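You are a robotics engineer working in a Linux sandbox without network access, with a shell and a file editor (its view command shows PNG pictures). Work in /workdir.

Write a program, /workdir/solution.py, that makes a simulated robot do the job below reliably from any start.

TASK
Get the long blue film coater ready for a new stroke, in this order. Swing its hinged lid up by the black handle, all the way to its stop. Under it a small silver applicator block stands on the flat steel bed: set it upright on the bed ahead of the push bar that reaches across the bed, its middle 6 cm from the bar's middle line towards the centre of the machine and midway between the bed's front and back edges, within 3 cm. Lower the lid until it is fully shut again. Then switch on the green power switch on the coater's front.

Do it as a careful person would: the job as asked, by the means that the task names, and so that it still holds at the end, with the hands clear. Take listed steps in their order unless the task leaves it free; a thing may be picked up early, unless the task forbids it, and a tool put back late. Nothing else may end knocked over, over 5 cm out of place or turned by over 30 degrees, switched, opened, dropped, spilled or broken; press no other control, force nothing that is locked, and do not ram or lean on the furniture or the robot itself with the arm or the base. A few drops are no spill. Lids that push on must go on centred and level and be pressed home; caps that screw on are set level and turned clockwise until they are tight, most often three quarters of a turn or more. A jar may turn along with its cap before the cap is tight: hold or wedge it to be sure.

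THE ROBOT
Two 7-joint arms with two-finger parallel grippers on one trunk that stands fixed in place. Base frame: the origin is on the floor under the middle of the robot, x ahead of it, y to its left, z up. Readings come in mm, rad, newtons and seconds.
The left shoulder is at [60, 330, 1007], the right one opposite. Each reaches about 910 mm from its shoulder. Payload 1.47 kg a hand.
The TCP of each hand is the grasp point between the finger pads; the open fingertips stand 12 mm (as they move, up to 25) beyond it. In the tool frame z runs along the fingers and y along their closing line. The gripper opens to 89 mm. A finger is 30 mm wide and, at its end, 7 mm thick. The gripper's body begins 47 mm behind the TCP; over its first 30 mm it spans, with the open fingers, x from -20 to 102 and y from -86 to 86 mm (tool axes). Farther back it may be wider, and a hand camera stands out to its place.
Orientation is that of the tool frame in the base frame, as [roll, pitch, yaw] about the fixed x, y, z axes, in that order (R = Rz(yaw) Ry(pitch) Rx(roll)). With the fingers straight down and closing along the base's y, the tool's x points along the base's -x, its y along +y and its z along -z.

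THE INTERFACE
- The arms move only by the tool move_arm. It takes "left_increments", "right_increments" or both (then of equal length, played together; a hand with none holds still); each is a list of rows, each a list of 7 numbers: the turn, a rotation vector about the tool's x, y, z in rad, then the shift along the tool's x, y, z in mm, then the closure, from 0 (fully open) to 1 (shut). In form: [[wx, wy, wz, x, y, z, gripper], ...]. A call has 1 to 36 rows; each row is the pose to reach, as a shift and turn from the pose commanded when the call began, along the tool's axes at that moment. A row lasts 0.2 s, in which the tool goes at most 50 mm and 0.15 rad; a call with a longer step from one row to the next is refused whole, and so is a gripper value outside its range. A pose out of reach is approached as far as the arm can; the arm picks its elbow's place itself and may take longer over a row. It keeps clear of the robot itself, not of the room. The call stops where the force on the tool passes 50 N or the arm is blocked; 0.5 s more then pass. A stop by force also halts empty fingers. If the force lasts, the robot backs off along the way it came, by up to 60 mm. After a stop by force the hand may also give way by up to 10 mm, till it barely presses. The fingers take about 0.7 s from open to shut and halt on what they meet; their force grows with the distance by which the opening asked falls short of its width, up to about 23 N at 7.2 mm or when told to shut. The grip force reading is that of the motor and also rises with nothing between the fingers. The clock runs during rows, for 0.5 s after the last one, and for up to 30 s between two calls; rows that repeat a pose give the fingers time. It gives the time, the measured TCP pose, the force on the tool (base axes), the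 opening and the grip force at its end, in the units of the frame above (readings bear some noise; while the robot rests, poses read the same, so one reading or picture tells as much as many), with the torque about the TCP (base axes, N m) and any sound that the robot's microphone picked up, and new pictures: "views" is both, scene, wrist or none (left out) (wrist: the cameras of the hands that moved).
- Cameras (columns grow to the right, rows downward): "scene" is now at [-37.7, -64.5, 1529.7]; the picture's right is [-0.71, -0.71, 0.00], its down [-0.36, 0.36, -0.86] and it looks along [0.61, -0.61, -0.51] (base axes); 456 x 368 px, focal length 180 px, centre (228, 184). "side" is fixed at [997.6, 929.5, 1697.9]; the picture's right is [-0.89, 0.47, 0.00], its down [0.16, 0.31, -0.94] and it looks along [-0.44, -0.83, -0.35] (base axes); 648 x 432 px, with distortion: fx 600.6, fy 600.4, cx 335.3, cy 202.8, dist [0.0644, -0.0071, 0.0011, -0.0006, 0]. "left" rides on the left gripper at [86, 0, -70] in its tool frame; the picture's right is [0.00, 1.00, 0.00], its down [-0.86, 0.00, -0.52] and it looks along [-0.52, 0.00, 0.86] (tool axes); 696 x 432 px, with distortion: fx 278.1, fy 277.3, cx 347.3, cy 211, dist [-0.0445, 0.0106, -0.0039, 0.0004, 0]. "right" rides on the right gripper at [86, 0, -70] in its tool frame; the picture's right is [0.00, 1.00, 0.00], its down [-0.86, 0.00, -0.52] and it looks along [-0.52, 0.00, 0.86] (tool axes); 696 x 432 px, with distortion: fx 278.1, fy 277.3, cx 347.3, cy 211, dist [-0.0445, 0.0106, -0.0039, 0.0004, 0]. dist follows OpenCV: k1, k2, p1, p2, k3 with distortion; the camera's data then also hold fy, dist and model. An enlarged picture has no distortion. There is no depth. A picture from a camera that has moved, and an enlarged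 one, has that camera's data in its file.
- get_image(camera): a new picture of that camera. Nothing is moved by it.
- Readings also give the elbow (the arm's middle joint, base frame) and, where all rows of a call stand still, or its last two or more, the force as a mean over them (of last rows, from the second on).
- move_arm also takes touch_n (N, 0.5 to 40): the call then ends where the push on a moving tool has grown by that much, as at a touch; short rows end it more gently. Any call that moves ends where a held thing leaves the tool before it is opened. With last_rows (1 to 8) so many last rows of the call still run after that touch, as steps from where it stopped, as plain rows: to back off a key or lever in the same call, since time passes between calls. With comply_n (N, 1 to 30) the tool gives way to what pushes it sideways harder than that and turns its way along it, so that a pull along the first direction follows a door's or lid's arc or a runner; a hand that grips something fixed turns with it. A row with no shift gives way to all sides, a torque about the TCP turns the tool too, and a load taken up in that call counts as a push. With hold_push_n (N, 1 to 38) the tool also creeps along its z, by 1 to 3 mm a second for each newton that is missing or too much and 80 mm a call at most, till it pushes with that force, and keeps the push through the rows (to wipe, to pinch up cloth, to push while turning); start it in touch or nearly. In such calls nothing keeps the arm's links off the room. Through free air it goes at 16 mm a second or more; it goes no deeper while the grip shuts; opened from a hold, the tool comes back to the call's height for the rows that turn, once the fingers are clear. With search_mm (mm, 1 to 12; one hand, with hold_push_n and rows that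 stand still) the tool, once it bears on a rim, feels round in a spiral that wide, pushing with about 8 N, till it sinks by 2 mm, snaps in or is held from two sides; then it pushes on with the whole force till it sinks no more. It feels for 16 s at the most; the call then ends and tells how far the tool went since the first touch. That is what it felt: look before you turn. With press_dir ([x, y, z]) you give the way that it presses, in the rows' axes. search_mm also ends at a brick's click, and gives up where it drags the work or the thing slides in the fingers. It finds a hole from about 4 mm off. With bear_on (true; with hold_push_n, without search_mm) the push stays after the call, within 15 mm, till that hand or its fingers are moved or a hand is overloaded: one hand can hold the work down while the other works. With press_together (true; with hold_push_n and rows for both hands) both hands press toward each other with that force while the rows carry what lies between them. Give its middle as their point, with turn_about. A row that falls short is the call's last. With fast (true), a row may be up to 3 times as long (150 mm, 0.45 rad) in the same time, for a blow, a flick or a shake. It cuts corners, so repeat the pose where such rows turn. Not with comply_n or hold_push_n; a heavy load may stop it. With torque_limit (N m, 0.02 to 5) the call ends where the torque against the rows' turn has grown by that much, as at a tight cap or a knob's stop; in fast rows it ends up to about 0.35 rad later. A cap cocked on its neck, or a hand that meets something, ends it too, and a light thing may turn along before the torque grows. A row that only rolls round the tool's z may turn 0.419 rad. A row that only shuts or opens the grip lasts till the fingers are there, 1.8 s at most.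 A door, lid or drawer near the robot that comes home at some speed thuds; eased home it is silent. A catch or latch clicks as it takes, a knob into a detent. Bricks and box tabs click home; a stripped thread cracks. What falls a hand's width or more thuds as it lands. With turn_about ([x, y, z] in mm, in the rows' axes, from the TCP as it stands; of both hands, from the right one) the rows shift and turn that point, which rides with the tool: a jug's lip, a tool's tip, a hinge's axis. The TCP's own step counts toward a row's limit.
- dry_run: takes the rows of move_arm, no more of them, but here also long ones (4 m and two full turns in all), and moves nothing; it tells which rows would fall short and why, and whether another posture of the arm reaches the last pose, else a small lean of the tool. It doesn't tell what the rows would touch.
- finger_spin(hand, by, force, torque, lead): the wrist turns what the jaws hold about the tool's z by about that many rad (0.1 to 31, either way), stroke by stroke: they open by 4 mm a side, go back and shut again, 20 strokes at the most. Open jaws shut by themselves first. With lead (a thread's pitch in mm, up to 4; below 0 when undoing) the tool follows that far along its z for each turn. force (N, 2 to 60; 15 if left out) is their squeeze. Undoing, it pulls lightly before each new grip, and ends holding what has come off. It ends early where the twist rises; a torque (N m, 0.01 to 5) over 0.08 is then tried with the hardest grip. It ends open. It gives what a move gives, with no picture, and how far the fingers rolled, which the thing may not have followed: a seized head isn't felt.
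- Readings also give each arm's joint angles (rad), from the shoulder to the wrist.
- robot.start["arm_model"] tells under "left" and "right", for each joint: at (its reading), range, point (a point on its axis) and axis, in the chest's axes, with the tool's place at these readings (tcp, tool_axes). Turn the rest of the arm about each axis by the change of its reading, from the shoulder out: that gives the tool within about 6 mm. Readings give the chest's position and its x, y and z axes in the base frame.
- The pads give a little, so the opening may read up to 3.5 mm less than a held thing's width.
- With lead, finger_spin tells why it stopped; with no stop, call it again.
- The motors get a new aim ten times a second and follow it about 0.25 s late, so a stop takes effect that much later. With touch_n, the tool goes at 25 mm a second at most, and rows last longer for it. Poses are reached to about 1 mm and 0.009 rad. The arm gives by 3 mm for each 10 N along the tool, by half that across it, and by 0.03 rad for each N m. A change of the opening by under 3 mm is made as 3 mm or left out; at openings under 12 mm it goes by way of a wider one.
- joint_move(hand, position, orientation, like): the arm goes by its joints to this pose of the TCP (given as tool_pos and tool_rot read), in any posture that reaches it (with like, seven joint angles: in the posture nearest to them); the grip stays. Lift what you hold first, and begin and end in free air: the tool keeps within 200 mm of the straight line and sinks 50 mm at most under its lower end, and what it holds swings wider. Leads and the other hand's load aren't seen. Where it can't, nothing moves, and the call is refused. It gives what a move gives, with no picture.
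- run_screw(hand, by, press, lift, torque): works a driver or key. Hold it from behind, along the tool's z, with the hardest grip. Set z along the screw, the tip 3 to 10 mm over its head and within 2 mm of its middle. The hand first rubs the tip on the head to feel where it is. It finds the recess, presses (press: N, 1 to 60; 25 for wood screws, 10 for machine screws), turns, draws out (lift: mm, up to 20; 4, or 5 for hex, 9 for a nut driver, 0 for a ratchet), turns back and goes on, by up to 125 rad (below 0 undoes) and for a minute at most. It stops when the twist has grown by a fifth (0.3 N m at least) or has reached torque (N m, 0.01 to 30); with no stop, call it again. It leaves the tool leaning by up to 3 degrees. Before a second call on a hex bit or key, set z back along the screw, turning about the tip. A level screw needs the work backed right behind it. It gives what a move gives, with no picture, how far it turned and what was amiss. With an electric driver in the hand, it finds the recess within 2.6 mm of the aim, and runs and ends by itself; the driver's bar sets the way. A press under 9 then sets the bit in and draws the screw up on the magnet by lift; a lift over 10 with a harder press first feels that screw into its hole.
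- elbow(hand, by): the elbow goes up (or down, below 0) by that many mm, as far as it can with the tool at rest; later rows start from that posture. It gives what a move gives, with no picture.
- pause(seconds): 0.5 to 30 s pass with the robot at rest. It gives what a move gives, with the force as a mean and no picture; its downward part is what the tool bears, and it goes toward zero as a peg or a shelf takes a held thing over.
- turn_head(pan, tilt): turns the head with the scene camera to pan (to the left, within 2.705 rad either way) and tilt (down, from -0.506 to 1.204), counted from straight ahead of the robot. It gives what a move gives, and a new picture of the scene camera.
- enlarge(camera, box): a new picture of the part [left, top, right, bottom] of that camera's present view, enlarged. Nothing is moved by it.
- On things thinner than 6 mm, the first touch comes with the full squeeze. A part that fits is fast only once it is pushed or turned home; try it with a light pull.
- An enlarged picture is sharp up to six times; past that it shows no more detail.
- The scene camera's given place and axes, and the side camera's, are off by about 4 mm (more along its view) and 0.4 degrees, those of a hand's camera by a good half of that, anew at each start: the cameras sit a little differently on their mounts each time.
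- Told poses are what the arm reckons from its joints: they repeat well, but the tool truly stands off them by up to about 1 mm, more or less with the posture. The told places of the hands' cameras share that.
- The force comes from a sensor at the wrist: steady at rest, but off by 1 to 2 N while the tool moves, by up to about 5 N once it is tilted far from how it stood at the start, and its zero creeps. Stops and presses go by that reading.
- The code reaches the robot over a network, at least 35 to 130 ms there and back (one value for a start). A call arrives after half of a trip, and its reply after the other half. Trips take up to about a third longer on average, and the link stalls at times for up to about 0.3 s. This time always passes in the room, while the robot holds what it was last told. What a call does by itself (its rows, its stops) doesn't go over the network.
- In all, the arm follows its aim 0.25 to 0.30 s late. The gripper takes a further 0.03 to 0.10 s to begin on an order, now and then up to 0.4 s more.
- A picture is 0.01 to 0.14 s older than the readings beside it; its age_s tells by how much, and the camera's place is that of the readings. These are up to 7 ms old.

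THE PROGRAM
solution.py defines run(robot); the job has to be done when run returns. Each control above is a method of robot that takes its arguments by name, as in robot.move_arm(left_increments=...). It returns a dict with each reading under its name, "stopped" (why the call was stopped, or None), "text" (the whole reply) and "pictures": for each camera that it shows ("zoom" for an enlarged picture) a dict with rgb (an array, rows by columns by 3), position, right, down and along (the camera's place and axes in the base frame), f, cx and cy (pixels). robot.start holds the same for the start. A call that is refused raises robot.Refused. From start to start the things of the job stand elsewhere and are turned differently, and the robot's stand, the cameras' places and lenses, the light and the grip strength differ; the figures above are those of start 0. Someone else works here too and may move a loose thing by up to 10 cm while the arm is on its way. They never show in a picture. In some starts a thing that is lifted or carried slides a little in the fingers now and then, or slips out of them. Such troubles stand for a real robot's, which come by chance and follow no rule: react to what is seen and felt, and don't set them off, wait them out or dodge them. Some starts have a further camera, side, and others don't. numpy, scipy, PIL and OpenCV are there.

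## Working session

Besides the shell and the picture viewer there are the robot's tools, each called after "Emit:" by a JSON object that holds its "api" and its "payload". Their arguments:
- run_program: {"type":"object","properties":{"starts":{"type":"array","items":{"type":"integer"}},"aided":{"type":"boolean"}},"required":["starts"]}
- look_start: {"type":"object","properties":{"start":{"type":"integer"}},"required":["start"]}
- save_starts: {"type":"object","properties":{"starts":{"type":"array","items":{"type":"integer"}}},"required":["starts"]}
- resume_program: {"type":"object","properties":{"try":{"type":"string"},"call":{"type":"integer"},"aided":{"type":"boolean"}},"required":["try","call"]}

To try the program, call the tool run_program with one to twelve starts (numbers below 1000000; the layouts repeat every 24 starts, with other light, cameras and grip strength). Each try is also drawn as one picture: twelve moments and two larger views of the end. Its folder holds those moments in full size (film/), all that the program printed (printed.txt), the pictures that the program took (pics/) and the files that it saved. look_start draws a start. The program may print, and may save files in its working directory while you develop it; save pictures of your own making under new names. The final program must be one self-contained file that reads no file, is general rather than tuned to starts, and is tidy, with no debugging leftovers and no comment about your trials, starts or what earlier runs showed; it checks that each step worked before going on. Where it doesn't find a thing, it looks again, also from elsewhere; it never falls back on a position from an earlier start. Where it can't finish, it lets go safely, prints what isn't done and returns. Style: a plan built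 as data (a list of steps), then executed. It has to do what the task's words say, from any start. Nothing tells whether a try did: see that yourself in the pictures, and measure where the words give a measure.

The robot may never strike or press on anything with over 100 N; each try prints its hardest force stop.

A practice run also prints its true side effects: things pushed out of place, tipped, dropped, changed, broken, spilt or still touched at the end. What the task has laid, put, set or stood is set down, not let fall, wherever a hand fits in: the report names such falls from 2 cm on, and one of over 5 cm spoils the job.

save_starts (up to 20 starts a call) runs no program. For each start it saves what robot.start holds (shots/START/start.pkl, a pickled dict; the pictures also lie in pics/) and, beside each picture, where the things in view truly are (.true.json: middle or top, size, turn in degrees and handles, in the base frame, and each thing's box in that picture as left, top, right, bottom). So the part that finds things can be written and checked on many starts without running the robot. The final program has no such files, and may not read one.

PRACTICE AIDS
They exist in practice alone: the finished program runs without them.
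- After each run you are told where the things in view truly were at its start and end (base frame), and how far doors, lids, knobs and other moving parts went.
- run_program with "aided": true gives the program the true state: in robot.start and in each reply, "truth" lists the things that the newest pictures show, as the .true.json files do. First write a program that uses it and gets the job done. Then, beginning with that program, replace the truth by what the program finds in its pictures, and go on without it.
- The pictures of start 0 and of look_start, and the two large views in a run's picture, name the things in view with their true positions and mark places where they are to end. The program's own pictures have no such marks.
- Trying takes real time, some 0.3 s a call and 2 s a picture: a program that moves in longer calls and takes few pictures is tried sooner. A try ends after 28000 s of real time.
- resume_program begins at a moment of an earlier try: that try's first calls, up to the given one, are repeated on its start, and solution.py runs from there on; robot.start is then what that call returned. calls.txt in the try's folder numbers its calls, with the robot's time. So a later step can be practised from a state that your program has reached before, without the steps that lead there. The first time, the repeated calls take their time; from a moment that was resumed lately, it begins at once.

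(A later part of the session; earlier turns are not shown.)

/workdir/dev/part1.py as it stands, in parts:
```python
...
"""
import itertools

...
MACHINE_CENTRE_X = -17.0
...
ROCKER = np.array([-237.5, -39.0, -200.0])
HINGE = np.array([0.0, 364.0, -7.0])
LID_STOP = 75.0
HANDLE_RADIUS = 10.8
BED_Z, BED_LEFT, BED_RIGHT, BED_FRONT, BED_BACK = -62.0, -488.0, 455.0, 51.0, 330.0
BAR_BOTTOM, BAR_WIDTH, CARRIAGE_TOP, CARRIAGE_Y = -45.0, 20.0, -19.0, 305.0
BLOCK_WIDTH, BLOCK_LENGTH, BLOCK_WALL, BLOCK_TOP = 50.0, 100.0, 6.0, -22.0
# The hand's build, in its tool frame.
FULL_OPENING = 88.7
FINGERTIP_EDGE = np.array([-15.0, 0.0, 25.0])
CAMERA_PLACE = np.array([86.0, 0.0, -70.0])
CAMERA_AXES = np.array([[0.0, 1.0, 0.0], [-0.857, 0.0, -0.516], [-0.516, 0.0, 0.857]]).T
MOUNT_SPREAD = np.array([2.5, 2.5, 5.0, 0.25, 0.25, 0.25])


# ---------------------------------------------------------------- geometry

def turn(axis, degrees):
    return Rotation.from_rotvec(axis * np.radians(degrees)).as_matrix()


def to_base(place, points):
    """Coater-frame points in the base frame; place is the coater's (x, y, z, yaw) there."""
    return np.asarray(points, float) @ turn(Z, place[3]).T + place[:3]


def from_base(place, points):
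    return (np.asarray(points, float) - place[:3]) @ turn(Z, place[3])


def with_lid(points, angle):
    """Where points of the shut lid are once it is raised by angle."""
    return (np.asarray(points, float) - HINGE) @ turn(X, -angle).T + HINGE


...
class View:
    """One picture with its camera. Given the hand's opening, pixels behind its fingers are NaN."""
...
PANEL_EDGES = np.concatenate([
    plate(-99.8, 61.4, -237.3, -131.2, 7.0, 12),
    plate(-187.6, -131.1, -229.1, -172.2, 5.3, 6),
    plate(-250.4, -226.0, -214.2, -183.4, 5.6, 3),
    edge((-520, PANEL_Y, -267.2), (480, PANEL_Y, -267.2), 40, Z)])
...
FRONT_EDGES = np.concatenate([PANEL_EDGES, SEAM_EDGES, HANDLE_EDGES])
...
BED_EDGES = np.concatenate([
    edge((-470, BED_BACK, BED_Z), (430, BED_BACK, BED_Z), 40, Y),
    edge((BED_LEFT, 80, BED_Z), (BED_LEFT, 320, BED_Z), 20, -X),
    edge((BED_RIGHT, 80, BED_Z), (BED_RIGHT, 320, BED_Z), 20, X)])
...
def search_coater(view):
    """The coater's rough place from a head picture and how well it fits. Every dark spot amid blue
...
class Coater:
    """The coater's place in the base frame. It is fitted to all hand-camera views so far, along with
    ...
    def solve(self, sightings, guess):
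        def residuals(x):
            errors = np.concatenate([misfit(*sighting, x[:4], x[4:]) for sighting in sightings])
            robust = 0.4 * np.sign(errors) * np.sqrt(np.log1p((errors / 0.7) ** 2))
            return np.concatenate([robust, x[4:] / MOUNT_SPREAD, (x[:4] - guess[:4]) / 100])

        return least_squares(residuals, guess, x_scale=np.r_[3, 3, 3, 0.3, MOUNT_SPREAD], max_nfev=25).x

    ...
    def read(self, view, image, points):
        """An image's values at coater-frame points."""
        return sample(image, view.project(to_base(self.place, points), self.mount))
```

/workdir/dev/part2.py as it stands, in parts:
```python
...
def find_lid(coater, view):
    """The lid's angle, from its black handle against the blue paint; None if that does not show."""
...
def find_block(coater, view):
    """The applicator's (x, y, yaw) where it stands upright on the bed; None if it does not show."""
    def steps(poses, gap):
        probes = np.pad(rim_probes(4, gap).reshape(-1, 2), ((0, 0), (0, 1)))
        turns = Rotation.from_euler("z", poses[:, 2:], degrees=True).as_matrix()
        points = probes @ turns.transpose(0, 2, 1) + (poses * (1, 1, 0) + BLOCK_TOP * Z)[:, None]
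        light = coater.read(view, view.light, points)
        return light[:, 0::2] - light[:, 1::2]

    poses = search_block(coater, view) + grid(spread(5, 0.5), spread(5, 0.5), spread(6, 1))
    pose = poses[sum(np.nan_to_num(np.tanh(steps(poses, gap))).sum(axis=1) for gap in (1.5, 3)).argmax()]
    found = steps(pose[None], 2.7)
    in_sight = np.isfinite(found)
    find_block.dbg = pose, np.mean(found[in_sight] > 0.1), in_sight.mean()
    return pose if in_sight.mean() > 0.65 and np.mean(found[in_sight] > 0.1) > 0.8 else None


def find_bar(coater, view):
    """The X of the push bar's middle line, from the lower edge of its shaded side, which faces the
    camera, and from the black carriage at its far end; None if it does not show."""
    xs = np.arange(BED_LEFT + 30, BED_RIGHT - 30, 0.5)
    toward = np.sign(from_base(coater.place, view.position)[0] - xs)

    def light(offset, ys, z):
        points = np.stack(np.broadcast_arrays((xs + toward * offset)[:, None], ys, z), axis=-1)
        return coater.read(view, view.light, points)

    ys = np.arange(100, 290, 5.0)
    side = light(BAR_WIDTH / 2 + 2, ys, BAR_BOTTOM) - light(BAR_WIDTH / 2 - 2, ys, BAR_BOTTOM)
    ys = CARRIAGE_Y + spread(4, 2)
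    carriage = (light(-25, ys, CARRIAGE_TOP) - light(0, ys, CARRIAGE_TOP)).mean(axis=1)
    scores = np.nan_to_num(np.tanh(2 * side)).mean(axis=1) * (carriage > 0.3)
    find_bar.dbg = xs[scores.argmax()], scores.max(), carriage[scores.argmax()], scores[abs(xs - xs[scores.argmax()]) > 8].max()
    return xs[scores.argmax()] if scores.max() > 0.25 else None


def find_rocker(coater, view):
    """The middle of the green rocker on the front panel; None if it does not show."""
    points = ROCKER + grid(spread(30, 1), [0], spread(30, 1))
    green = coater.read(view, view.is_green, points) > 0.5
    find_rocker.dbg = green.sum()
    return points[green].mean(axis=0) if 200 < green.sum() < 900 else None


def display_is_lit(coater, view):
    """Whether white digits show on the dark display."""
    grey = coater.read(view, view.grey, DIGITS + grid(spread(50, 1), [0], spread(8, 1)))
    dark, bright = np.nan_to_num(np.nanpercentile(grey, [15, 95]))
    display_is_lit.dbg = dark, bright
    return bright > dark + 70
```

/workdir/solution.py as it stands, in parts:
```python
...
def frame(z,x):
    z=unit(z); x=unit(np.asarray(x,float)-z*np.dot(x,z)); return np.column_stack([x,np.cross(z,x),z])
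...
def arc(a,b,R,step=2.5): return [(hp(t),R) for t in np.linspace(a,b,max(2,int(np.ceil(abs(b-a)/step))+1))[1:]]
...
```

```bash
cd /workdir && cat > dev/part3.py <<'EOF'


# ---------------------------------------------------------------- the arm

class Setback(Exception):
    """Something went otherwise than planned; the step may be tried again."""


def pointing(pitch, roll=0.0, yaw=0.0):
    """Tool axes that point into the machine, pitch below level. With no roll the camera is on top."""
    return turn(Z, yaw) @ turn(X, -pitch) @ np.column_stack([Z, X, Y]) @ turn(Z, roll)


def rotation_between(axes, other):
    return Rotation.from_matrix(axes.T @ other).as_rotvec()


class Linkage:
    """An arm's joints, in the base frame."""

    def __init__(self, start, side):
        model, chest = start["arm_model"][side], np.array(start["chest position"])
        self.rest, self.limits = np.array(model["at"]), np.array(model["range"])
        self.axes = np.array(model["axis"]) / np.linalg.norm(model["axis"], axis=1, keepdims=True)
        self.points = chest + model["point"]
        self.tcp, self.tool_axes = chest + model["tcp"], np.array(model["tool_axes"]).T
        self.shoulder = self.points[0]

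    def forward(self, angles):
        """The TCP, the tool's axes, and each joint's point and axis."""
        twist, shift, points, axes = np.eye(3), np.zeros(3), [], []
        turns = Rotation.from_rotvec(self.axes * (angles - self.rest)[:, None]).as_matrix()
        for point, axis, joint in zip(self.points, self.axes, turns):
            points.append(twist @ point + shift)
            axes.append(twist @ axis)
            twist, shift = twist @ joint, shift + twist @ (point - joint @ point)
        return twist @ self.tcp + shift, twist @ self.tool_axes, np.array(points), np.array(axes)

    def posture(self, position, tool_axes):
        """Joint angles for a pose with the elbow up and the wrist not flipped; None if out of reach."""
        low, high = self.limits.T.copy()
        low[2], high[2], low[5] = 0, 0, 0.05
        to_wrist = position - WRIST_LENGTH * tool_axes[:, 2] - self.shoulder
        azimuth = self.axes[0, 2] * np.arctan2(to_wrist[1], to_wrist[0])
        solutions = []
        for roll in (-2, 0, 2):
            angles = np.array([azimuth, -0.4, 0, 2.0, 0, 1.2, roll])
            for _ in range(60):
                tcp, reached, points, axes = self.forward(angles)
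                error = np.r_[(position - tcp) / 300, reached @ rotation_between(reached, tool_axes)]
                if np.linalg.norm(error) < 1e-3:
                    solutions.append(angles)
                    break
                jacobian = np.vstack([np.cross(axes, tcp - points).T / 300, axes.T]) * (low < high)
                change = jacobian.T @ np.linalg.solve(jacobian @ jacobian.T + 1e-3 * np.eye(6), error)
                angles = np.clip(angles + change * 0.3 / max(0.3, np.abs(change).max()), low, high)
        return min(solutions, key=lambda angles: np.abs(angles).sum(), default=None)


class Arm:
    """The arm nearest to the coater. A pose is (TCP, tool axes) in the coater's frame."""

    def __init__(self, robot, coater):
        self.robot, self.coater, self.reply = robot, coater, robot.start
        linkages = {side: Linkage(robot.start, side) for side in ("left", "right")}
        self.side = min(linkages, key=lambda side: np.linalg.norm(linkages[side].shoulder - coater.place[:3]))
        self.linkage = linkages[self.side]
        self.closure = 0.0

    def reading(self, name):
        return np.array(self.reply[f"{self.side}_{name}"], float)

    @property
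    def pose(self):
        axes = Rotation.from_euler("xyz", self.reading("tool_rot")).as_matrix()
        return from_base(self.coater.place, self.reading("tool_pos")), turn(Z, -self.coater.place[3]) @ axes

    def in_base(self, pose):
        return to_base(self.coater.place, pose[0]), turn(Z, self.coater.place[3]) @ pose[1]

    def reaches(self, pose):
        return self.linkage.posture(*self.in_base(pose)) is not None

    def holds(self, width):
        return self.closure == 1 and abs(self.reading("width") - width) < 4.5

    def look(self):
        picture = self.robot.get_image(camera=self.side)["pictures"][self.side]
        return View(picture, self.reading("width"))

    def follow(self, poses, opening=None, **options):
        """Plays one row for each pose; tells whether all ran without a stop."""
        if opening is not None:
            self.closure = float(np.clip(1 - opening / FULL_OPENING, 0, 1))
        origin, axes = self.pose
        for first in range(0, len(poses), MAX_ROWS):
            part = poses[first:first + MAX_ROWS]
            rows = [[*rotation_between(axes, turned), *(position - origin) @ axes, self.closure]
                    for position, turned in part]
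            increments = {f"{self.side}_increments": np.array(rows).tolist()}
            self.reply = self.robot.move_arm(**increments, views="none", **options)
            if self.reply["stopped"]:
                return False
            origin, axes = part[-1]
        return True

    def path(self, poses, step):
        """Straight lines from where the tool is through the poses, in rows of at most step."""
        rows = []
        for (start, axes), (end, end_axes) in zip([self.pose, *poses], poses):
            swing = rotation_between(axes, end_axes)
            count = int(np.ceil(max(np.linalg.norm(end - start) / step, np.linalg.norm(swing) / 0.12, 1)))
            rows += [(start + (end - start) * share, axes @ Rotation.from_rotvec(swing * share).as_matrix())
                     for share in np.arange(1, count + 1) / count]
        return rows

    def move(self, *poses, opening=None, step=40.0, **options):
        """Moves through poses, and makes sure that the tool got there."""
        if not self.follow(self.path(poses, step), opening, **options):
            raise Setback(f"the hand was stopped on its way ({self.reply['stopped']})")
        if np.linalg.norm(self.pose[0] - poses[-1][0]) > 8:
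            raise Setback("the hand fell short of its aim")

    def feel(self, poses, force, step):
        """Moves slowly through poses until the tool meets that force; tells whether it did."""
        return not self.follow(self.path(poses, step), touch_n=force)

    def set_fingers(self, opening):
        self.follow([self.pose] * 2, opening)

    def load(self):
        """The downward force on the tool at rest."""
        self.follow([self.pose] * 3)
        return -self.reading("ft_force")[2]

    def back_off(self):
        position, axes = self.pose
        self.move((position - STAND_OFF * axes[:, 2], axes), step=15)

    def swing_to(self, pose):
        """Goes to a pose by the joints, ending with the elbow up."""
        position, axes = self.in_base(pose)
        angles = self.linkage.posture(position, axes)
        if angles is None:
            raise Setback("the coater is out of reach")
        self.reply = self.robot.joint_move(hand=self.side, position=position.tolist(), like=angles.tolist(),
                                           orientation=Rotation.from_matrix(axes).as_euler("xyz").tolist())
        if self.reply["stopped"]:
            raise Setback(f"the arm was stopped on its way ({self.reply['stopped']})")

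    def raise_elbow(self):
        """Brings a drifted elbow back up, if the tool stays near its place meanwhile."""
        now, wanted = self.reading("joint angles"), self.linkage.posture(*self.in_base(self.pose))
        if wanted is None or np.abs(wanted - now).max() < 0.3:
            return
        way = np.array([self.linkage.forward(angles)[0] for angles in np.linspace(now, wanted, 9)])
        if np.linalg.norm(way - way[0], axis=1).max() < 50:
            self.swing_to(self.pose)


# ---------------------------------------------------------------- the job

# Places in free air: the TCP, the tool's pitch, and the side of the hand that the camera is on.
ABOVE_FRONT = ((0, -150, 197), 80, "below")
HIGH_FRONT = ((0, -150, 137), 80, "below")
FRONT = ((0, -130, 60), 60, "below")
FRONT_LEFT = ((-80, -140, 90), 70, "below")
FRONT_RIGHT = ((80, -140, 90), 70, "below")
BY_SHUT_LID = ((0, -100, 60), 35, "beside")
BY_OPEN_LID = ((0, 110, 300), 30, "beside")
OVER_BED = ((-100, 70, 170), 35, "top")
OVER_BED_LEFT = ((-200, 120, 100), 45, "top")
OVER_BED_LOW = ((-150, 80, 90), 40, "top")
OVER_BED_RIGHT = ((80, 90, 140), 40, "top")

HEAD_PANS, HEAD_TILT = (0.0, -0.8, 0.8, -1.6, 1.6, -2.4, 2.4), 0.55
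HANDLE_PITCH = 22.0
GRASPS = ((58.0, 0.0), (50.0, -16.0), (42.0, -20.0))  # pitch, and shift along the block to clear its knob
GRASP_Z, CARRY_HEIGHT = -27.0, 14.0
AHEAD_OF_BAR, SET_WITHIN = 60.0, 12.0


def handle_at(angle):
    return with_lid((0, 0, 0), angle)


def lid_angle_at(position):
    """The lid's angle with its handle at that place."""
    arm, shut = position - HINGE, -HINGE
    return np.degrees(np.arctan2(arm[2], -arm[1]) - np.arctan2(shut[2], -shut[1]))


def eased(start, end):
    """Lid angles from start to end, in steps that are short near both."""
    angles = [start]
    while abs(end - angles[-1]) > 0.5:
        step = np.clip(0.25 * min(abs(angles[-1] - start), abs(end - angles[-1])), 0.5, 2.5)
        angles.append(angles[-1] + step * np.sign(end - start))
    return angles + [end]


class Job:
    """The actions and checks that the plan is made of. Each action lets go before it ends."""

    def __init__(self, robot):
        self.robot = robot
        self.coater = self.arm = self.bar = None
        self.head_views = self.look_around()
        self.facing = 0.0  # the lid angle at which the hand last stood before the handle
        self.rocker_aims = itertools.cycle((5.5, 8.0, 3.5))

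    def axes(self, pitch, camera):
        return pointing(pitch, {"top": 0, "below": 180, "beside": 90 if self.arm.side == "left" else -90}[camera])

    def pose_at(self, station):
        position, pitch, camera = station
        return np.array(position, float), self.axes(pitch, camera)

    def travel(self, route):
        for station in route:
            self.arm.move(self.pose_at(station))
        if route:
            self.arm.raise_elbow()

    def look_from(self, station, edges):
        self.arm.move(self.pose_at(station), opening=FULL_OPENING)
        view = self.arm.look()
        self.coater.fit(view, edges)
        return view

    # ---- the coater

    def look_around(self):
        yield self.robot.start["pictures"]["scene"]
        for pan in HEAD_PANS:
            yield self.robot.turn_head(pan=pan, tilt=HEAD_TILT)["pictures"]["scene"]

    def locate_coater(self):
        searches = (search_coater(View(picture)) for picture in self.head_views)
        place = next((place for place, score in searches if score > 0.4), None)
        if place is None:
            raise Setback("the coater is not in sight")
        self.coater = Coater(place)
        self.arm = self.arm or Arm(self.robot, self.coater)
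        self.arm.coater = self.coater
        above = self.pose_at(ABOVE_FRONT)
        position, axes = self.arm.pose
        self.arm.move((np.r_[position[:2], max(position[2], above[0][2])], axes))
        self.arm.swing_to(above)
        for station in (HIGH_FRONT, FRONT, FRONT_LEFT, FRONT_RIGHT):
            self.look_from(station, FRONT_EDGES)
            if self.coater_is_located():
                return

    def coater_is_located(self):
        return len(self.coater.sightings) >= 2

    # ---- the lid

    def on_handle(self, angle):
        return handle_at(angle), self.axes(HANDLE_PITCH, "beside")

    def around_handle(self, angle, back=0.0):
        """The pose of the open fingers round the handle, or that far before it. The higher the lid,
        the more they keep up, clear of its face."""
        position, axes = self.on_handle(angle)
        return position + 4 * angle / LID_STOP * (turn(X, -HANDLE_PITCH) @ Z) - back * axes[:, 2], axes

    @staticmethod
    def handle_opening(angle):
        return np.interp(angle, (0, LID_STOP), (53, 37))

    def face_handle(self, angle):
        """Moves along the lid's arc, clear of it, to stand before the handle's place at that angle."""
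        angles = np.linspace(self.facing, angle, int(abs(angle - self.facing) / 10) + 2)
        self.arm.move(*(self.around_handle(at, STAND_OFF) for at in angles), opening=self.handle_opening(angle))
        self.facing = angle

    def see_lid(self):
        """The lid's angle. Its handle is sought where it was last, then along its arc."""
        for angle in sorted([self.facing, *np.linspace(0, LID_STOP, 5)], key=lambda at: abs(at - self.facing)):
            self.face_handle(angle)
            view = self.arm.look()
            found = find_lid(self.coater, view)
            if found is not None and found < 1 and self.coater.fit(view, FRONT_EDGES):
                found = find_lid(self.coater, view)
            if found is not None:
                return float(np.clip(found, 0, LID_STOP))
        raise Setback("the lid's handle is not in sight")

    def swing_lid(self, end, feel_from, feel_to, force):
        """Takes the handle, swings the lid to feel_from and feels on for its end."""
        arm, start = self.arm, self.see_lid()
        self.face_handle(start)
        try:
            arm.move(self.around_handle(start), step=15, touch_n=10)
            arm.move(self.on_handle(start), opening=0)
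            arm.set_fingers(0)
            if not arm.holds(2 * HANDLE_RADIUS):
                raise Setback("the fingers missed the handle")
            swung = arm.follow([self.on_handle(angle) for angle in eased(start, feel_from)])
            if not swung or not arm.holds(2 * HANDLE_RADIUS):
                raise Setback("the lid did not follow the hand")
            met = arm.feel([self.on_handle(angle) for angle in np.linspace(feel_from, feel_to, 25)], force, 5)
            if not met or abs(lid_angle_at(arm.pose[0]) - end) > 2:
                raise Setback("the lid did not come to its end")
        finally:
            self.release_handle(start)

    def release_handle(self, start):
        """Lets go of the handle. A lid held part way is first eased back to where it was taken."""
        arm, angle = self.arm, lid_angle_at(self.arm.pose[0])
        if arm.holds(2 * HANDLE_RADIUS) and 2 < angle < LID_STOP - 2:
            arm.follow([self.on_handle(at) for at in eased(angle, start)])
            angle = lid_angle_at(arm.pose[0])
        self.facing = float(np.clip(angle, 0, LID_STOP))
        if arm.closure == 1:
            arm.follow([self.around_handle(self.facing)] * 2, self.handle_opening(self.facing))
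        arm.move(self.around_handle(self.facing, STAND_OFF), step=15)

    def open_lid(self):
        self.swing_lid(LID_STOP, feel_from=LID_STOP - 3, feel_to=LID_STOP + 3, force=12)

    def shut_lid(self):
        self.swing_lid(0, feel_from=0, feel_to=-3, force=6)

    def lid_is_open(self):
        return self.see_lid() > LID_STOP - 1.5

    def lid_is_shut(self):
        return self.see_lid() < 0.8

    # ---- the applicator

    @property
    def goal(self):
        """Where the applicator belongs: (x, y, yaw), with its long side along the bar."""
        x = self.bar + AHEAD_OF_BAR * np.sign(MACHINE_CENTRE_X - self.bar)
        return np.array([x, (BED_FRONT + BED_BACK) / 2, 0])

    def survey_bed(self):
        """Finds the push bar and the applicator, whose pose it gives."""
        for station in (OVER_BED, OVER_BED_LEFT, OVER_BED_LOW, OVER_BED_RIGHT):
            view = self.look_from(station, BED_EDGES)
            bar, block = find_bar(self.coater, view), find_block(self.coater, view)
            self.bar = self.bar if bar is None else bar
            if self.bar is not None and block is not None:
                return block
        raise Setback("the applicator or the push bar is not in sight")

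    @staticmethod
    def on_block(block, grasp, height=0.0, back=0.0):
        pitch, shift = grasp
        axes = pointing(pitch, yaw=block[2])
        position = np.array([block[0], block[1], GRASP_Z + height]) + shift * (turn(Z, block[2]) @ Y)
        return position - back * axes[:, 2], axes

    def choose_grasp(self, block):
        """The steepest grasp with which the arm reaches both the applicator and its goal."""
        for grasp in GRASPS:
            if all(self.arm.reaches(self.on_block(pose, grasp, CARRY_HEIGHT + 5)) for pose in (block, self.goal)):
                return grasp
        raise Setback("the applicator is out of reach")

    def block_opening(self, x):
        """As wide as the fingers can stand round the applicator without meeting the bar."""
        return np.clip(2 * (abs(x - self.bar) - BAR_WIDTH / 2 - 17), BLOCK_WIDTH + 8, BLOCK_WIDTH + 24)

    def hover_over_block(self):
        """Follows the applicator until it shows right under the fingers; gives its pose and the grasp."""
        block = self.survey_bed()
        self.arm.move(self.pose_at(OVER_BED_LEFT))
        for _ in range(6):
            grasp = self.choose_grasp(block)
            self.arm.move(self.on_block(block, grasp, back=STAND_OFF), opening=self.block_opening(block[0]))
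            seen = find_block(self.coater, self.arm.look())
            if seen is None:
                self.arm.move(self.pose_at(OVER_BED_LEFT))
                seen = self.survey_bed()
                self.arm.move(self.pose_at(OVER_BED_LEFT))
            elif np.abs(seen - block).max() < 3:
                return seen, grasp
            block = seen
        raise Setback("the applicator does not stay in place")

    def set_applicator(self):
        arm = self.arm
        block, grasp = self.hover_over_block()
        try:
            arm.move(self.on_block(block, grasp), step=5, touch_n=6)
            seen = find_block(self.coater, arm.look())
            if seen is not None and np.any(np.abs(seen - block) > (6, 12, 8)):
                raise Setback("the applicator has moved")
            empty = arm.load()
            arm.set_fingers(0)
            if not arm.holds(BLOCK_WIDTH):
                raise Setback("the fingers missed the applicator")
            arm.move(self.on_block(block, grasp, CARRY_HEIGHT), step=4)
            if arm.load() < empty + 2 or not arm.holds(BLOCK_WIDTH):
                raise Setback("the applicator did not come up")
            arm.move(self.on_block(self.goal, grasp, CARRY_HEIGHT), step=20)
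            if not arm.holds(BLOCK_WIDTH):
                raise Setback("the applicator slipped")
        finally:
            self.release_block()

    def release_block(self):
        """Sets down what the fingers hold, opens them and withdraws."""
        arm = self.arm
        position, axes = arm.pose
        if arm.holds(BLOCK_WIDTH):
            arm.feel([(np.r_[position[:2], GRASP_Z - 6], axes)], force=5, step=1.5)
        if arm.closure == 1:
            arm.set_fingers(self.block_opening(position[0]))
        arm.back_off()
        arm.move(self.pose_at(OVER_BED_LEFT))

    def applicator_is_set(self):
        miss = self.survey_bed() - self.goal
        print(f"The applicator stands {np.linalg.norm(miss[:2]):.0f} mm from its place.")
        return np.linalg.norm(miss[:2]) < SET_WITHIN and abs(miss[2]) < 15

    # ---- the power switch

    def press_switch(self):
        """Presses the rocker's upper, "on" end with the edge of the shut fingertips. Where the switch
        is right before the shoulder, the hand leans away to leave the elbow room."""
        arm = self.arm
        aside = ROCKER[0] - from_base(self.coater.place, arm.linkage.shoulder)[0]
        axes = turn(Y, np.copysign(55, aside) if abs(aside) < 200 else 0) @ self.axes(58, "below")

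        def tip_at(point, out, up=0.0):
            return point - out * Y + up * Z - axes @ FINGERTIP_EDGE, axes

        above, before = tip_at(ROCKER, 60, 208), tip_at(ROCKER, 50, 48)
        arm.move(above, opening=FULL_OPENING)
        try:
            arm.move(before)
            view = arm.look()
            self.coater.fit(view, PANEL_EDGES)
            rocker = find_rocker(self.coater, view)
            if rocker is None:
                raise Setback("the green switch is not in sight")
            aim = rocker + next(self.rocker_aims) * Z
            arm.move(tip_at(aim, 13), opening=0)
            arm.set_fingers(0)
            arm.feel([tip_at(aim, -11)], force=7, step=1)
            arm.move(tip_at(aim, 20))
        finally:
            arm.move(before, above, self.pose_at(FRONT), opening=FULL_OPENING)

    def power_is_on(self):
        return any(display_is_lit(self.coater, self.look_from(station, FRONT_EDGES))
                   for station in (FRONT, FRONT_RIGHT))


# ---------------------------------------------------------------- the plan

Step = collections.namedtuple("Step", "name route action check tries")

PLAN = [
    Step("locate the coater", (), Job.locate_coater, Job.coater_is_located, 3),
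    Step("swing the lid up to its stop", (BY_SHUT_LID,), Job.open_lid, Job.lid_is_open, 3),
    Step("set the applicator ahead of the push bar", (BY_OPEN_LID, OVER_BED), Job.set_applicator,
         Job.applicator_is_set, 7),
    Step("lower the lid until it is shut", (OVER_BED, BY_OPEN_LID), Job.shut_lid, Job.lid_is_shut, 3),
    Step("switch on the power", (BY_SHUT_LID, FRONT), Job.press_switch, Job.power_is_on, 4),
]


def perform(job, step):
    """Goes to a step's place of work and tries it until its check passes; tells whether it did."""
    route = step.route
    for _ in range(step.tries):
        try:
            job.travel(route)
            route = ()
            step.action(job)
            if step.check(job):
                return True
            print(f"Could not yet {step.name}: the check failed.")
        except (Setback, job.robot.Refused) as setback:
            print(f"Could not yet {step.name}: {setback}.")
    return False


def run(robot):
    job = Job(robot)
    for index, step in enumerate(PLAN):
        if not perform(job, step):
            print("Not done: " + "; ".join(left.name for left in PLAN[index:]) + ".")
            return
        print(f"Done: {step.name}.")
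EOF
python - <<'EOF'
s=open('/workdir/dev/part1.py').read()
s=s.replace('import itertools','import collections\nimport itertools',1)
s=s.replace('FULL_OPENING = 88.7\n','FULL_OPENING, WRIST_LENGTH = 88.7, 247.0\n')
s=s.replace('MOUNT_SPREAD = np.array([2.5, 2.5, 5.0, 0.25, 0.25, 0.25])\n','MOUNT_SPREAD = np.array([2.5, 2.5, 5.0, 0.25, 0.25, 0.25])\n\nMAX_ROWS = 36\nSTAND_OFF = 70.0\n')
open('/workdir/dev/part1.py','w').write(s)
s=open('/workdir/dev/part2.py').read()
s=s.replace("return xs[scores.argmax()] if scores.max() > 0.25 else None","return xs[scores.argmax()] if scores.max() > 0.6 else None")
s=s.replace("np.mean(found[in_sight] > 0.1) > 0.8 else","np.mean(found[in_sight] > 0.1) > 0.75 else")
open('/workdir/dev/part2.py','w').write(s)
EOF
cat > dev/wrap.py <<'EOF'


# ---- dev logging
import pickle as _pk, builtins as _b
_run = run
def run(robot):
    np.set_printoptions(precision=1, suppress=True, linewidth=200)
    out = open('log.txt', 'w'); st = {'n': 0, 'job': None, 'truth': None}
    def log(*a): _b.print(*a, file=out, flush=True)
    g = globals()
    def _p(*a): _b.print(*a); log('##', *a)
    g['print'] = _p
    def tplace():
        l = [t for t in robot.start['truth'] if t['name'] == 'film coater lid'][0]
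        return np.r_[l['handles'][0], np.degrees(np.arctan2(-l['axis'][1], -l['axis'][0]))]
    TP = tplace() if robot.start.get('truth') else None
    class W:
        start = robot.start; Refused = robot.Refused
        def __getattr__(s, name):
            def f(**kw):
                r = getattr(robot, name)(**kw); st['n'] += 1; j = st['job']
                if name == 'get_image':
                    st['truth'] = r.get('truth')
                    _pk.dump(dict(pic=r['pictures'][kw['camera']], truth=r.get('truth'), place=j.coater.place, mount=j.coater.mount, width=j.arm.reading('width'), true=TP), open('p%03d.pkl' % st['n'], 'wb'))
                elif j and j.arm:
                    h = j.arm.side; M = turn(Z, -j.coater.place[3])
                    rows = len(kw.get(h + '_increments', []))
                    log(st['n'], name[:5], rows, 't', r['time_s'], 'p', from_base(j.coater.place, r[h + '_tool_pos']), 'F', M @ r[h + '_ft_force'], 'w', r[h + '_width'], 'q', np.array(r[h + '_joint angles']), (r['stopped'] or '')[:110], 'HEARD' + r['text'].split('heard')[1][:30] if 'heard' in r['text'] else '')
                return r
            return f
    def spy(name):
        f = g[name]
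        def w(c, v):
            r = f(c, v); g[name] = w; extra = ''
            src = w if hasattr(w, 'dbg') or hasattr(w, 'scores') else f
            if name == 'find_lid':
                A, S = src.scores; extra = 'best %.2f 2nd %.2f' % (S.max(), S[abs(A - A[S.argmax()]) > 2].max())
                if st['truth']: extra += ' true ' + str([t.get('now') for t in st['truth'] if t['name'] == 'film coater lid'])
            elif name == 'find_block':
                extra = '%s %.2f %.2f' % src.dbg
                for t in st['truth'] or []:
                    if t['name'] == 'film applicator': extra += ' true %s %.1f' % (from_base(c.place, t['centre']), (t['yaw'] - c.place[3] + 90) % 180 - 90)
            else: extra = np.round(np.array(src.dbg, float), 2).tolist()
            log('   ', st['n'], name, None if r is None else np.round(r, 1), extra); return r
        g[name] = w
    for n in ('find_lid', 'find_block', 'find_bar', 'find_rocker', 'display_is_lit'): spy(n)
    fit = Coater.fit
    def fit2(s, v, e):
        ok = fit(s, v, e)
        log('   ', st['n'], 'fit', ok, len(s.sightings[-1][1]) if ok else '', None if TP is None else np.r_[from_base(TP, s.place[:3]), (s.place[3] - TP[3] + 180) % 360 - 180], s.mount); return ok
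    Coater.fit = fit2
    init = Job.__init__
    def init2(s, r): init(s, r); st['job'] = s
    Job.__init__ = init2
    _run(W())
EOF
cat dev/part1.py dev/part2.py dev/part3.py dev/wrap.py > solution.py && python -c "import ast;ast.parse(open('solution.py').read())"
```

```text
(no output)
```

Emit:
{"api": "run_program", "payload": {"starts": [2], "aided": true}}

```text
start 2: the program crashed; ended at 124 s after 69 calls; force stops 0; side effects: none; picture: runs/011_start2/film.png
truly, at the start (base frame, mm): film coater lid middle [610.0, -547.0, 1128.0], turned to -0.0 degrees (shut 0.0, open 75.0); film coater power switch middle [601.0, -219.0, 892.0], turned to -12.0 degrees (shut -12.0, open 12.0); film coater speed dial middle [341.0, -468.0, 906.0], turned to 0.0 degrees (shut 0.0, open 120.0); film coater home button middle [412.0, -400.0, 885.0], slid to -0.0 (shut 0.0, open 2.0); film coater coat button middle [443.0, -369.0, 885.0], slid to -0.0 (shut 0.0, open 2.0); film coater vacuum button middle [473.0, -339.0, 885.0], slid to -0.0 (shut 0.0, open 2.0); film coater heat button middle [543.0, -272.0, 874.0], slid to -0.0 (shut 0.0, open 2.0)
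truly, at the end (base frame, mm): film coater lid middle [610.0, -547.0, 1128.0], turned to -0.0 degrees (shut 0.0, open 75.0); film coater power switch middle [601.0, -219.0, 892.0], turned to 12.0 degrees (shut -12.0, open 12.0); film coater home button middle [412.0, -400.0, 885.0], slid to -0.0 (shut 0.0, open 2.0); film coater coat button middle [443.0, -369.0, 885.0], slid to -0.0 (shut 0.0, open 2.0); film coater speed dial middle [341.0, -468.0, 906.0], turned to 0.0 degrees (shut 0.0, open 120.0); film coater vacuum button middle [473.0, -339.0, 885.0], slid to -0.0 (shut 0.0, open 2.0); film coater heat button middle [543.0, -272.0, 874.0], slid to -0.0 (shut 0.0, open 2.0)
truly, parts that move: film coater lid turns from 0 (shut) to 75 (open) degrees: -0 at the start, -0 to 75 on the way, -0 at the end; film coater power switch turns from -12 (shut) to 12 (open) degrees: -12 at the start, -12 to 12 on the way, 12 at the end; film coater speed dial turns from 0 (shut) to 120 (open) degrees: 0 at the start, 0 to 0 on the way, 0 at the end; film coater home button slides from 0 (shut) to 2 (open) mm: -0 at the start, -0 to -0 on the way, -0 at the end; film coater coat button slides from 0 (shut) to 2 (open) mm: -0 at the start, -0 to -0 on the way, -0 at the end; film coater vacuum button slides from 0 (shut) to 2 (open) mm: -0 at the start, -0 to -0 on the way, -0 at the end; film coater heat button slides from 0 (shut) to 2 (open) mm: -0 at the start, -0 to -0 on the way, -0 at the end; film coater push bar slides from 0 (shut) to 200 (open) mm: 0 at the start, 0 to 0 on the way, 0 at the end
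Done: locate the coater.
Done: swing the lid up to its stop.
The applicator stands 6 mm from its place.
Done: set the applicator ahead of the push bar.
Done: lower the lid until it is shut.
Traceback (most recent call last):
numpy._core._exceptions._UFuncOutputCastingError: Cannot cast ufunc 'multiply' output from dtype('float64') to dtype('bool') with casting rule 'same_kind'

During handling of the above exception, another exception occurred:

Traceback (most recent call last):
  File "solution.py", line 939, in run
    _run(W())
    ~~~~^^^^^
  File "solution.py", line 881, in run
    if not perform(job, step):
           ~~~~~~~^^^^^^^^^^^
  File "solution.py", line 870, in perform
    if step.check(job):
       ~~~~~~~~~~^^^^^
  File "solution.py", line 844, in power_is_on
    return any(display_is_lit(self.coater, self.look_from(station, FRONT_EDGES))
  File "solution.py", line 844, in <genexpr>
    return any(display_is_lit(self.coater, self.look_from(station, FRONT_EDGES))
               ~~~~~~~~~~~~~~^^^^^^^^^^^^^^^^^^^^^^^^^^^^^^^^^^^^^^^^^^^^^^^^^^^
  File "solution.py", line 928, in w
    log('   ', st['n'], name, None if r is None else np.round(r, 1), extra); return r
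                                                     ~~~~~~~~^^^^^^
numpy._core._exceptions._UFuncOutputCastingError: Cannot cast ufunc 'multiply' output from dtype('float64') to dtype('bool') with casting rule 'same_kind'
```

```bash
cd /workdir && sed -i 's/np.round(r, 1), extra/np.round(np.array(r, float), 1), extra/' dev/wrap.py && cat dev/part1.py dev/part2.py dev/part3.py dev/wrap.py > solution.py && wc -l dev/part?.py && sed -E 's/ +/ /g; s/q \[[^]]*\]//' runs/011_start2/log.txt
```

```text
  293 dev/part1.py
   98 dev/part2.py
  493 dev/part3.py
  884 total
1 move_ 2 t 2.8 p [ 33.8 -145.8 197.6] F [0.1 0.1 0.2] w 88.7  
2 joint 0 t 4.6 p [ -0.3 -150.1 197.2] F [0.2 0.1 0. ] w 88.7  
3 move_ 2 t 5.6 p [ 0.8 -149.8 137.4] F [0. 0. 0.3] w 88.7  
 4 fit True 213 [ 5.8 2.4 -1.5 -0. ] [ 0. 0. -0. -0. 0. 0.]
5 move_ 3 t 7.1 p [ -0.4 -130.6 60. ] F [ 0.2 0.2 -0.1] w 88.7  
 6 fit True 202 [ 5.5 1.6 -1.6 -0. ] [-0. -0.3 -0.3 0. 0. 0. ]
## Done: locate the coater.
7 move_ 14 t 10.7 p [ -0.2 -99.8 59.6] F [ 0.3 0.3 -0.3] w 88.7  
8 joint 0 t 12.4 p [ 0.2 -99.6 59.7] F [0.2 0.4 0.1] w 88.7  
9 move_ 3 t 13.6 p [ -0.8 -65.6 26. ] F [ 0.5 0.2 -0.2] w 52.7  
 10 find_lid -0.4 best 0.90 2nd 0.34 true [-0.0]
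 10 fit True 85 [ 0.9 3.2 -0.7 0.1] [ 3.9 1. 0.5 -0. 0.1 -0. ]
 10 find_lid 0.1 best 0.95 2nd 0.35 true [-0.0]
11 move_ 2 t 15.3 p [ 0.2 -64.5 26.5] F [ 0.5 0.4 -0.2] w 52.7  
12 move_ 5 t 18.7 p [-0.2 0.1 0.5] F [ 0.1 0.3 -0.2] w 52.7  
13 move_ 1 t 20.0 p [ 0.6 -0.3 -0.1] F [ 1.9 -1.8 -0.4] w 21.8  
14 move_ 2 t 21.0 p [ 0.6 -0.3 -0.1] F [ 1.9 -1.6 -0.4] w 21.8  
15 move_ 36 t 28.8 p [ 1. 232.1 335.4] F [ 0.3 -2.3 -4.4] w 21.8  
16 move_ 7 t 30.8 p [ 1. 257.7 344.5] F [-0.7 -1.4 -3.4] w 21.8  
17 move_ 25 t 34.2 p [ 1.2 271.5 347.6] F [ 1.5 -5.5 -5.7] w 21.8  stopped in row 14 (right hand): the force on the tool changed by as much as was asked; the commanded pose now 
18 move_ 2 t 35.2 p [ 0.1 274.3 348.4] F [ 0.4 0.5 -0.2] w 37.1  
19 move_ 5 t 36.8 p [ -0.8 208.2 374.9] F [ 0.5 0.4 -0.4] w 37.1  
20 move_ 2 t 37.8 p [ 0.3 209.2 374.8] F [ 0.4 0.4 -0.3] w 37.1  
 21 find_lid 75.4 best 0.76 2nd 0.33 true [75.0]
## Done: swing the lid up to its stop.
22 move_ 4 t 39.4 p [ -0.5 109. 300.6] F [ 0.5 0.4 -0.2] w 37.1  
23 move_ 14 t 42.8 p [-100.1 69.6 170.8] F [0.6 0.4 0. ] w 37.1  
24 move_ 1 t 44.1 p [-100. 69.7 169.8] F [ 0.5 0.2 -0.1] w 88.7  
 25 fit True 57 [ 0.8 3.8 -0.9 -0. ] [ 4.1 0.8 1.1 -0.1 0.1 0. ]
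 25 find_bar -363.5 [-363.5, 0.91, 0.77, 0.05]
 25 find_block [-162. 228. -1.] [-162. 228. -1.] 1.00 1.00 true [-161.4 227.4 -41.1] 0.0
26 move_ 4 t 46.7 p [-199.4 119.2 100.9] F [0.2 0.2 0. ] w 88.7  
27 move_ 3 t 48.7 p [-163.7 190.7 32. ] F [0.1 0.2 0.1] w 74.1  
 28 find_block [-161.5 228.5 0. ] [-161.5 228.5 0. ] 1.00 1.00 true [-161.4 227.4 -41.1] 0.0
29 move_ 15 t 53.4 p [-160.4 229.6 -26.6] F [ 0.2 -0.1 0.1] w 74.1  
 30 find_block [-161. 229.5 1. ] [-161. 229.5 1. ] 1.00 0.70 true [-161.4 227.4 -41.1] 0.0
31 move_ 3 t 54.8 p [-160.6 229.5 -26.7] F [0.2 0.1 0.2] w 74.1  
32 move_ 2 t 56.6 p [-160.9 229.7 -27.4] F [-0. 0.4 0.3] w 50.0  
33 move_ 4 t 58.0 p [-161.4 228.6 -13.6] F [ 0.4 0.1 -6. ] w 50.0  
34 move_ 3 t 59.1 p [-161.6 228.3 -13.3] F [ 0.4 0.2 -5.4] w 50.0  
35 move_ 8 t 61.3 p [-303.3 189.8 -13.6] F [ 0.4 0.4 -5.2] w 50.0  
36 move_ 13 t 64.7 p [-304. 190.4 -27.5] F [ 0.7 -0.7 -2.2] w 50.0  stopped in row 13 (right hand): the force on the tool changed by as much as was asked; the commanded pose now 
37 move_ 2 t 65.9 p [-303.4 190.6 -27.4] F [0.3 0.3 0.2] w 66.6  
38 move_ 5 t 67.6 p [-303.5 152.9 31.8] F [-0. 0.1 0.3] w 66.6  
39 move_ 4 t 69.2 p [-199.2 120.3 100.2] F [0.4 0.4 0.2] w 66.6  
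40 move_ 4 t 71.3 p [-101.2 69.3 169.4] F [ 0.4 0.4 -0.2] w 88.7  
 41 fit True 57 [ 0.8 3.9 -1. 0. ] [ 4.1 0.7 1.1 -0.1 0.1 0. ]
 41 find_bar -364.0 [-364.0, 0.93, 0.8, 0.31]
 41 find_block [-305. 196. 1.] [-305. 196. 1.] 0.90 1.00 true [-303.4 188.5 -41. ] -0.0
## The applicator stands 6 mm from its place.
## Done: set the applicator ahead of the push bar.
42 move_ 1 t 72.6 p [-100.3 70.6 169.9] F [0.3 0.3 0. ] w 88.7  
43 move_ 14 t 76.0 p [ 0.9 110.1 299.7] F [ 0.1 0.6 -0.1] w 88.7  
44 joint 0 t 78.4 p [ 1.2 110.4 299.9] F [ 0.4 0.4 -0.1] w 88.7  
45 move_ 5 t 80.0 p [ -0.4 209.3 374.3] F [ 0.4 0.4 -0.3] w 37.7  
 46 find_lid 75.5 best 0.76 2nd 0.31 true [75.0]
47 move_ 2 t 81.4 p [ 0.3 211.8 377.6] F [ 0.4 0.4 -0.4] w 37.7  
48 move_ 5 t 84.8 p [ -0.1 278.2 349.3] F [ 0.2 0.4 -0.2] w 37.7  
49 move_ 1 t 86.2 p [ -0.2 277. 345.3] F [ 1.4 -2.5 -0.2] w 21.1  
50 move_ 2 t 87.1 p [ -0.2 277. 345.3] F [ 1.9 -4.7 -1.1] w 21.1  
51 move_ 36 t 94.9 p [-0.3 0.7 42.4] F [ 0.1 -6.5 -0.2] w 21.8  
52 move_ 8 t 97.1 p [-0.5 -1.4 2.2] F [ 0.6 -7.4 -0.2] w 21.1  
53 move_ 25 t 99.4 p [-0.4 -1.5 0.1] F [ 0.8 -0.1 0. ] w 21.1  stopped in row 8 (right hand): the force on the tool changed by as much as was asked; the commanded pose now l 
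54 move_ 2 t 100.9 p [-0.5 -0. 0.2] F [-0.6 -2. 0.2] w 53.0  
55 move_ 5 t 102.6 p [ 0.8 -64.1 25.6] F [ 0.6 0.4 -0.1] w 53.0  
56 move_ 2 t 103.5 p [ -0.1 -64.9 26.2] F [ 0.3 0.1 -0.2] w 53.0  
 57 find_lid 0.2 best 0.94 2nd 0.35 true [-0.0]
 57 fit True 86 [ 1. 3.8 -0.9 0. ] [ 3.9 0.6 1.1 -0.1 0.1 0. ]
 57 find_lid 0.1 best 0.94 2nd 0.35 true [-0.0]
## Done: lower the lid until it is shut.
58 move_ 2 t 105.4 p [ 0.3 -99.9 60.6] F [ 0.4 0.5 -0.1] w 53.0  
59 move_ 14 t 108.8 p [ -0.4 -130.2 60. ] F [0.2 0.4 0.2] w 53.0  
60 move_ 7 t 110.8 p [-237.8 -124.6 21.9] F [0.2 0.4 0.6] w 88.7  
61 move_ 5 t 112.4 p [-237.7 -115.2 -138.6] F [0.2 0.2 0.3] w 88.7  
 62 fit True 75 [ 1.3 3.9 -1. 0.1] [ 3.8 0.7 1.4 -0.1 0.1 -0. ]
 62 find_rocker [-238.7 -39. -197. ] 604.0
63 move_ 2 t 113.8 p [-238.2 -78. -178.1] F [0.2 0.2 0.4] w 0.0  
64 move_ 2 t 114.8 p [-238.1 -77.8 -178.1] F [0.3 0.3 0.3] w 0.0  
65 move_ 24 t 118.9 p [-238.4 -65.3 -178.1] F [ 0.2 -0.6 0.2] w 0.0  stopped in row 18 (right hand): the force on the tool changed by as much as was asked; the commanded pose now HEARD: click
stopped in row 18 (rig
66 move_ 1 t 119.9 p [-238.6 -84.9 -178.5] F [0.2 0.2 0. ] w 0.0  
67 move_ 14 t 123.4 p [ 0.4 -129.6 59.9] F [0.3 0.4 0.2] w 88.7  
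68 move_ 1 t 124.2 p [ 0.2 -129.8 60. ] F [0. 0.3 0.2] w 88.7  
 69 fit True 199 [ 1.2 3.8 -0.9 0.1] [ 3.9 0.8 1.3 -0.1 0.1 -0. ]
```

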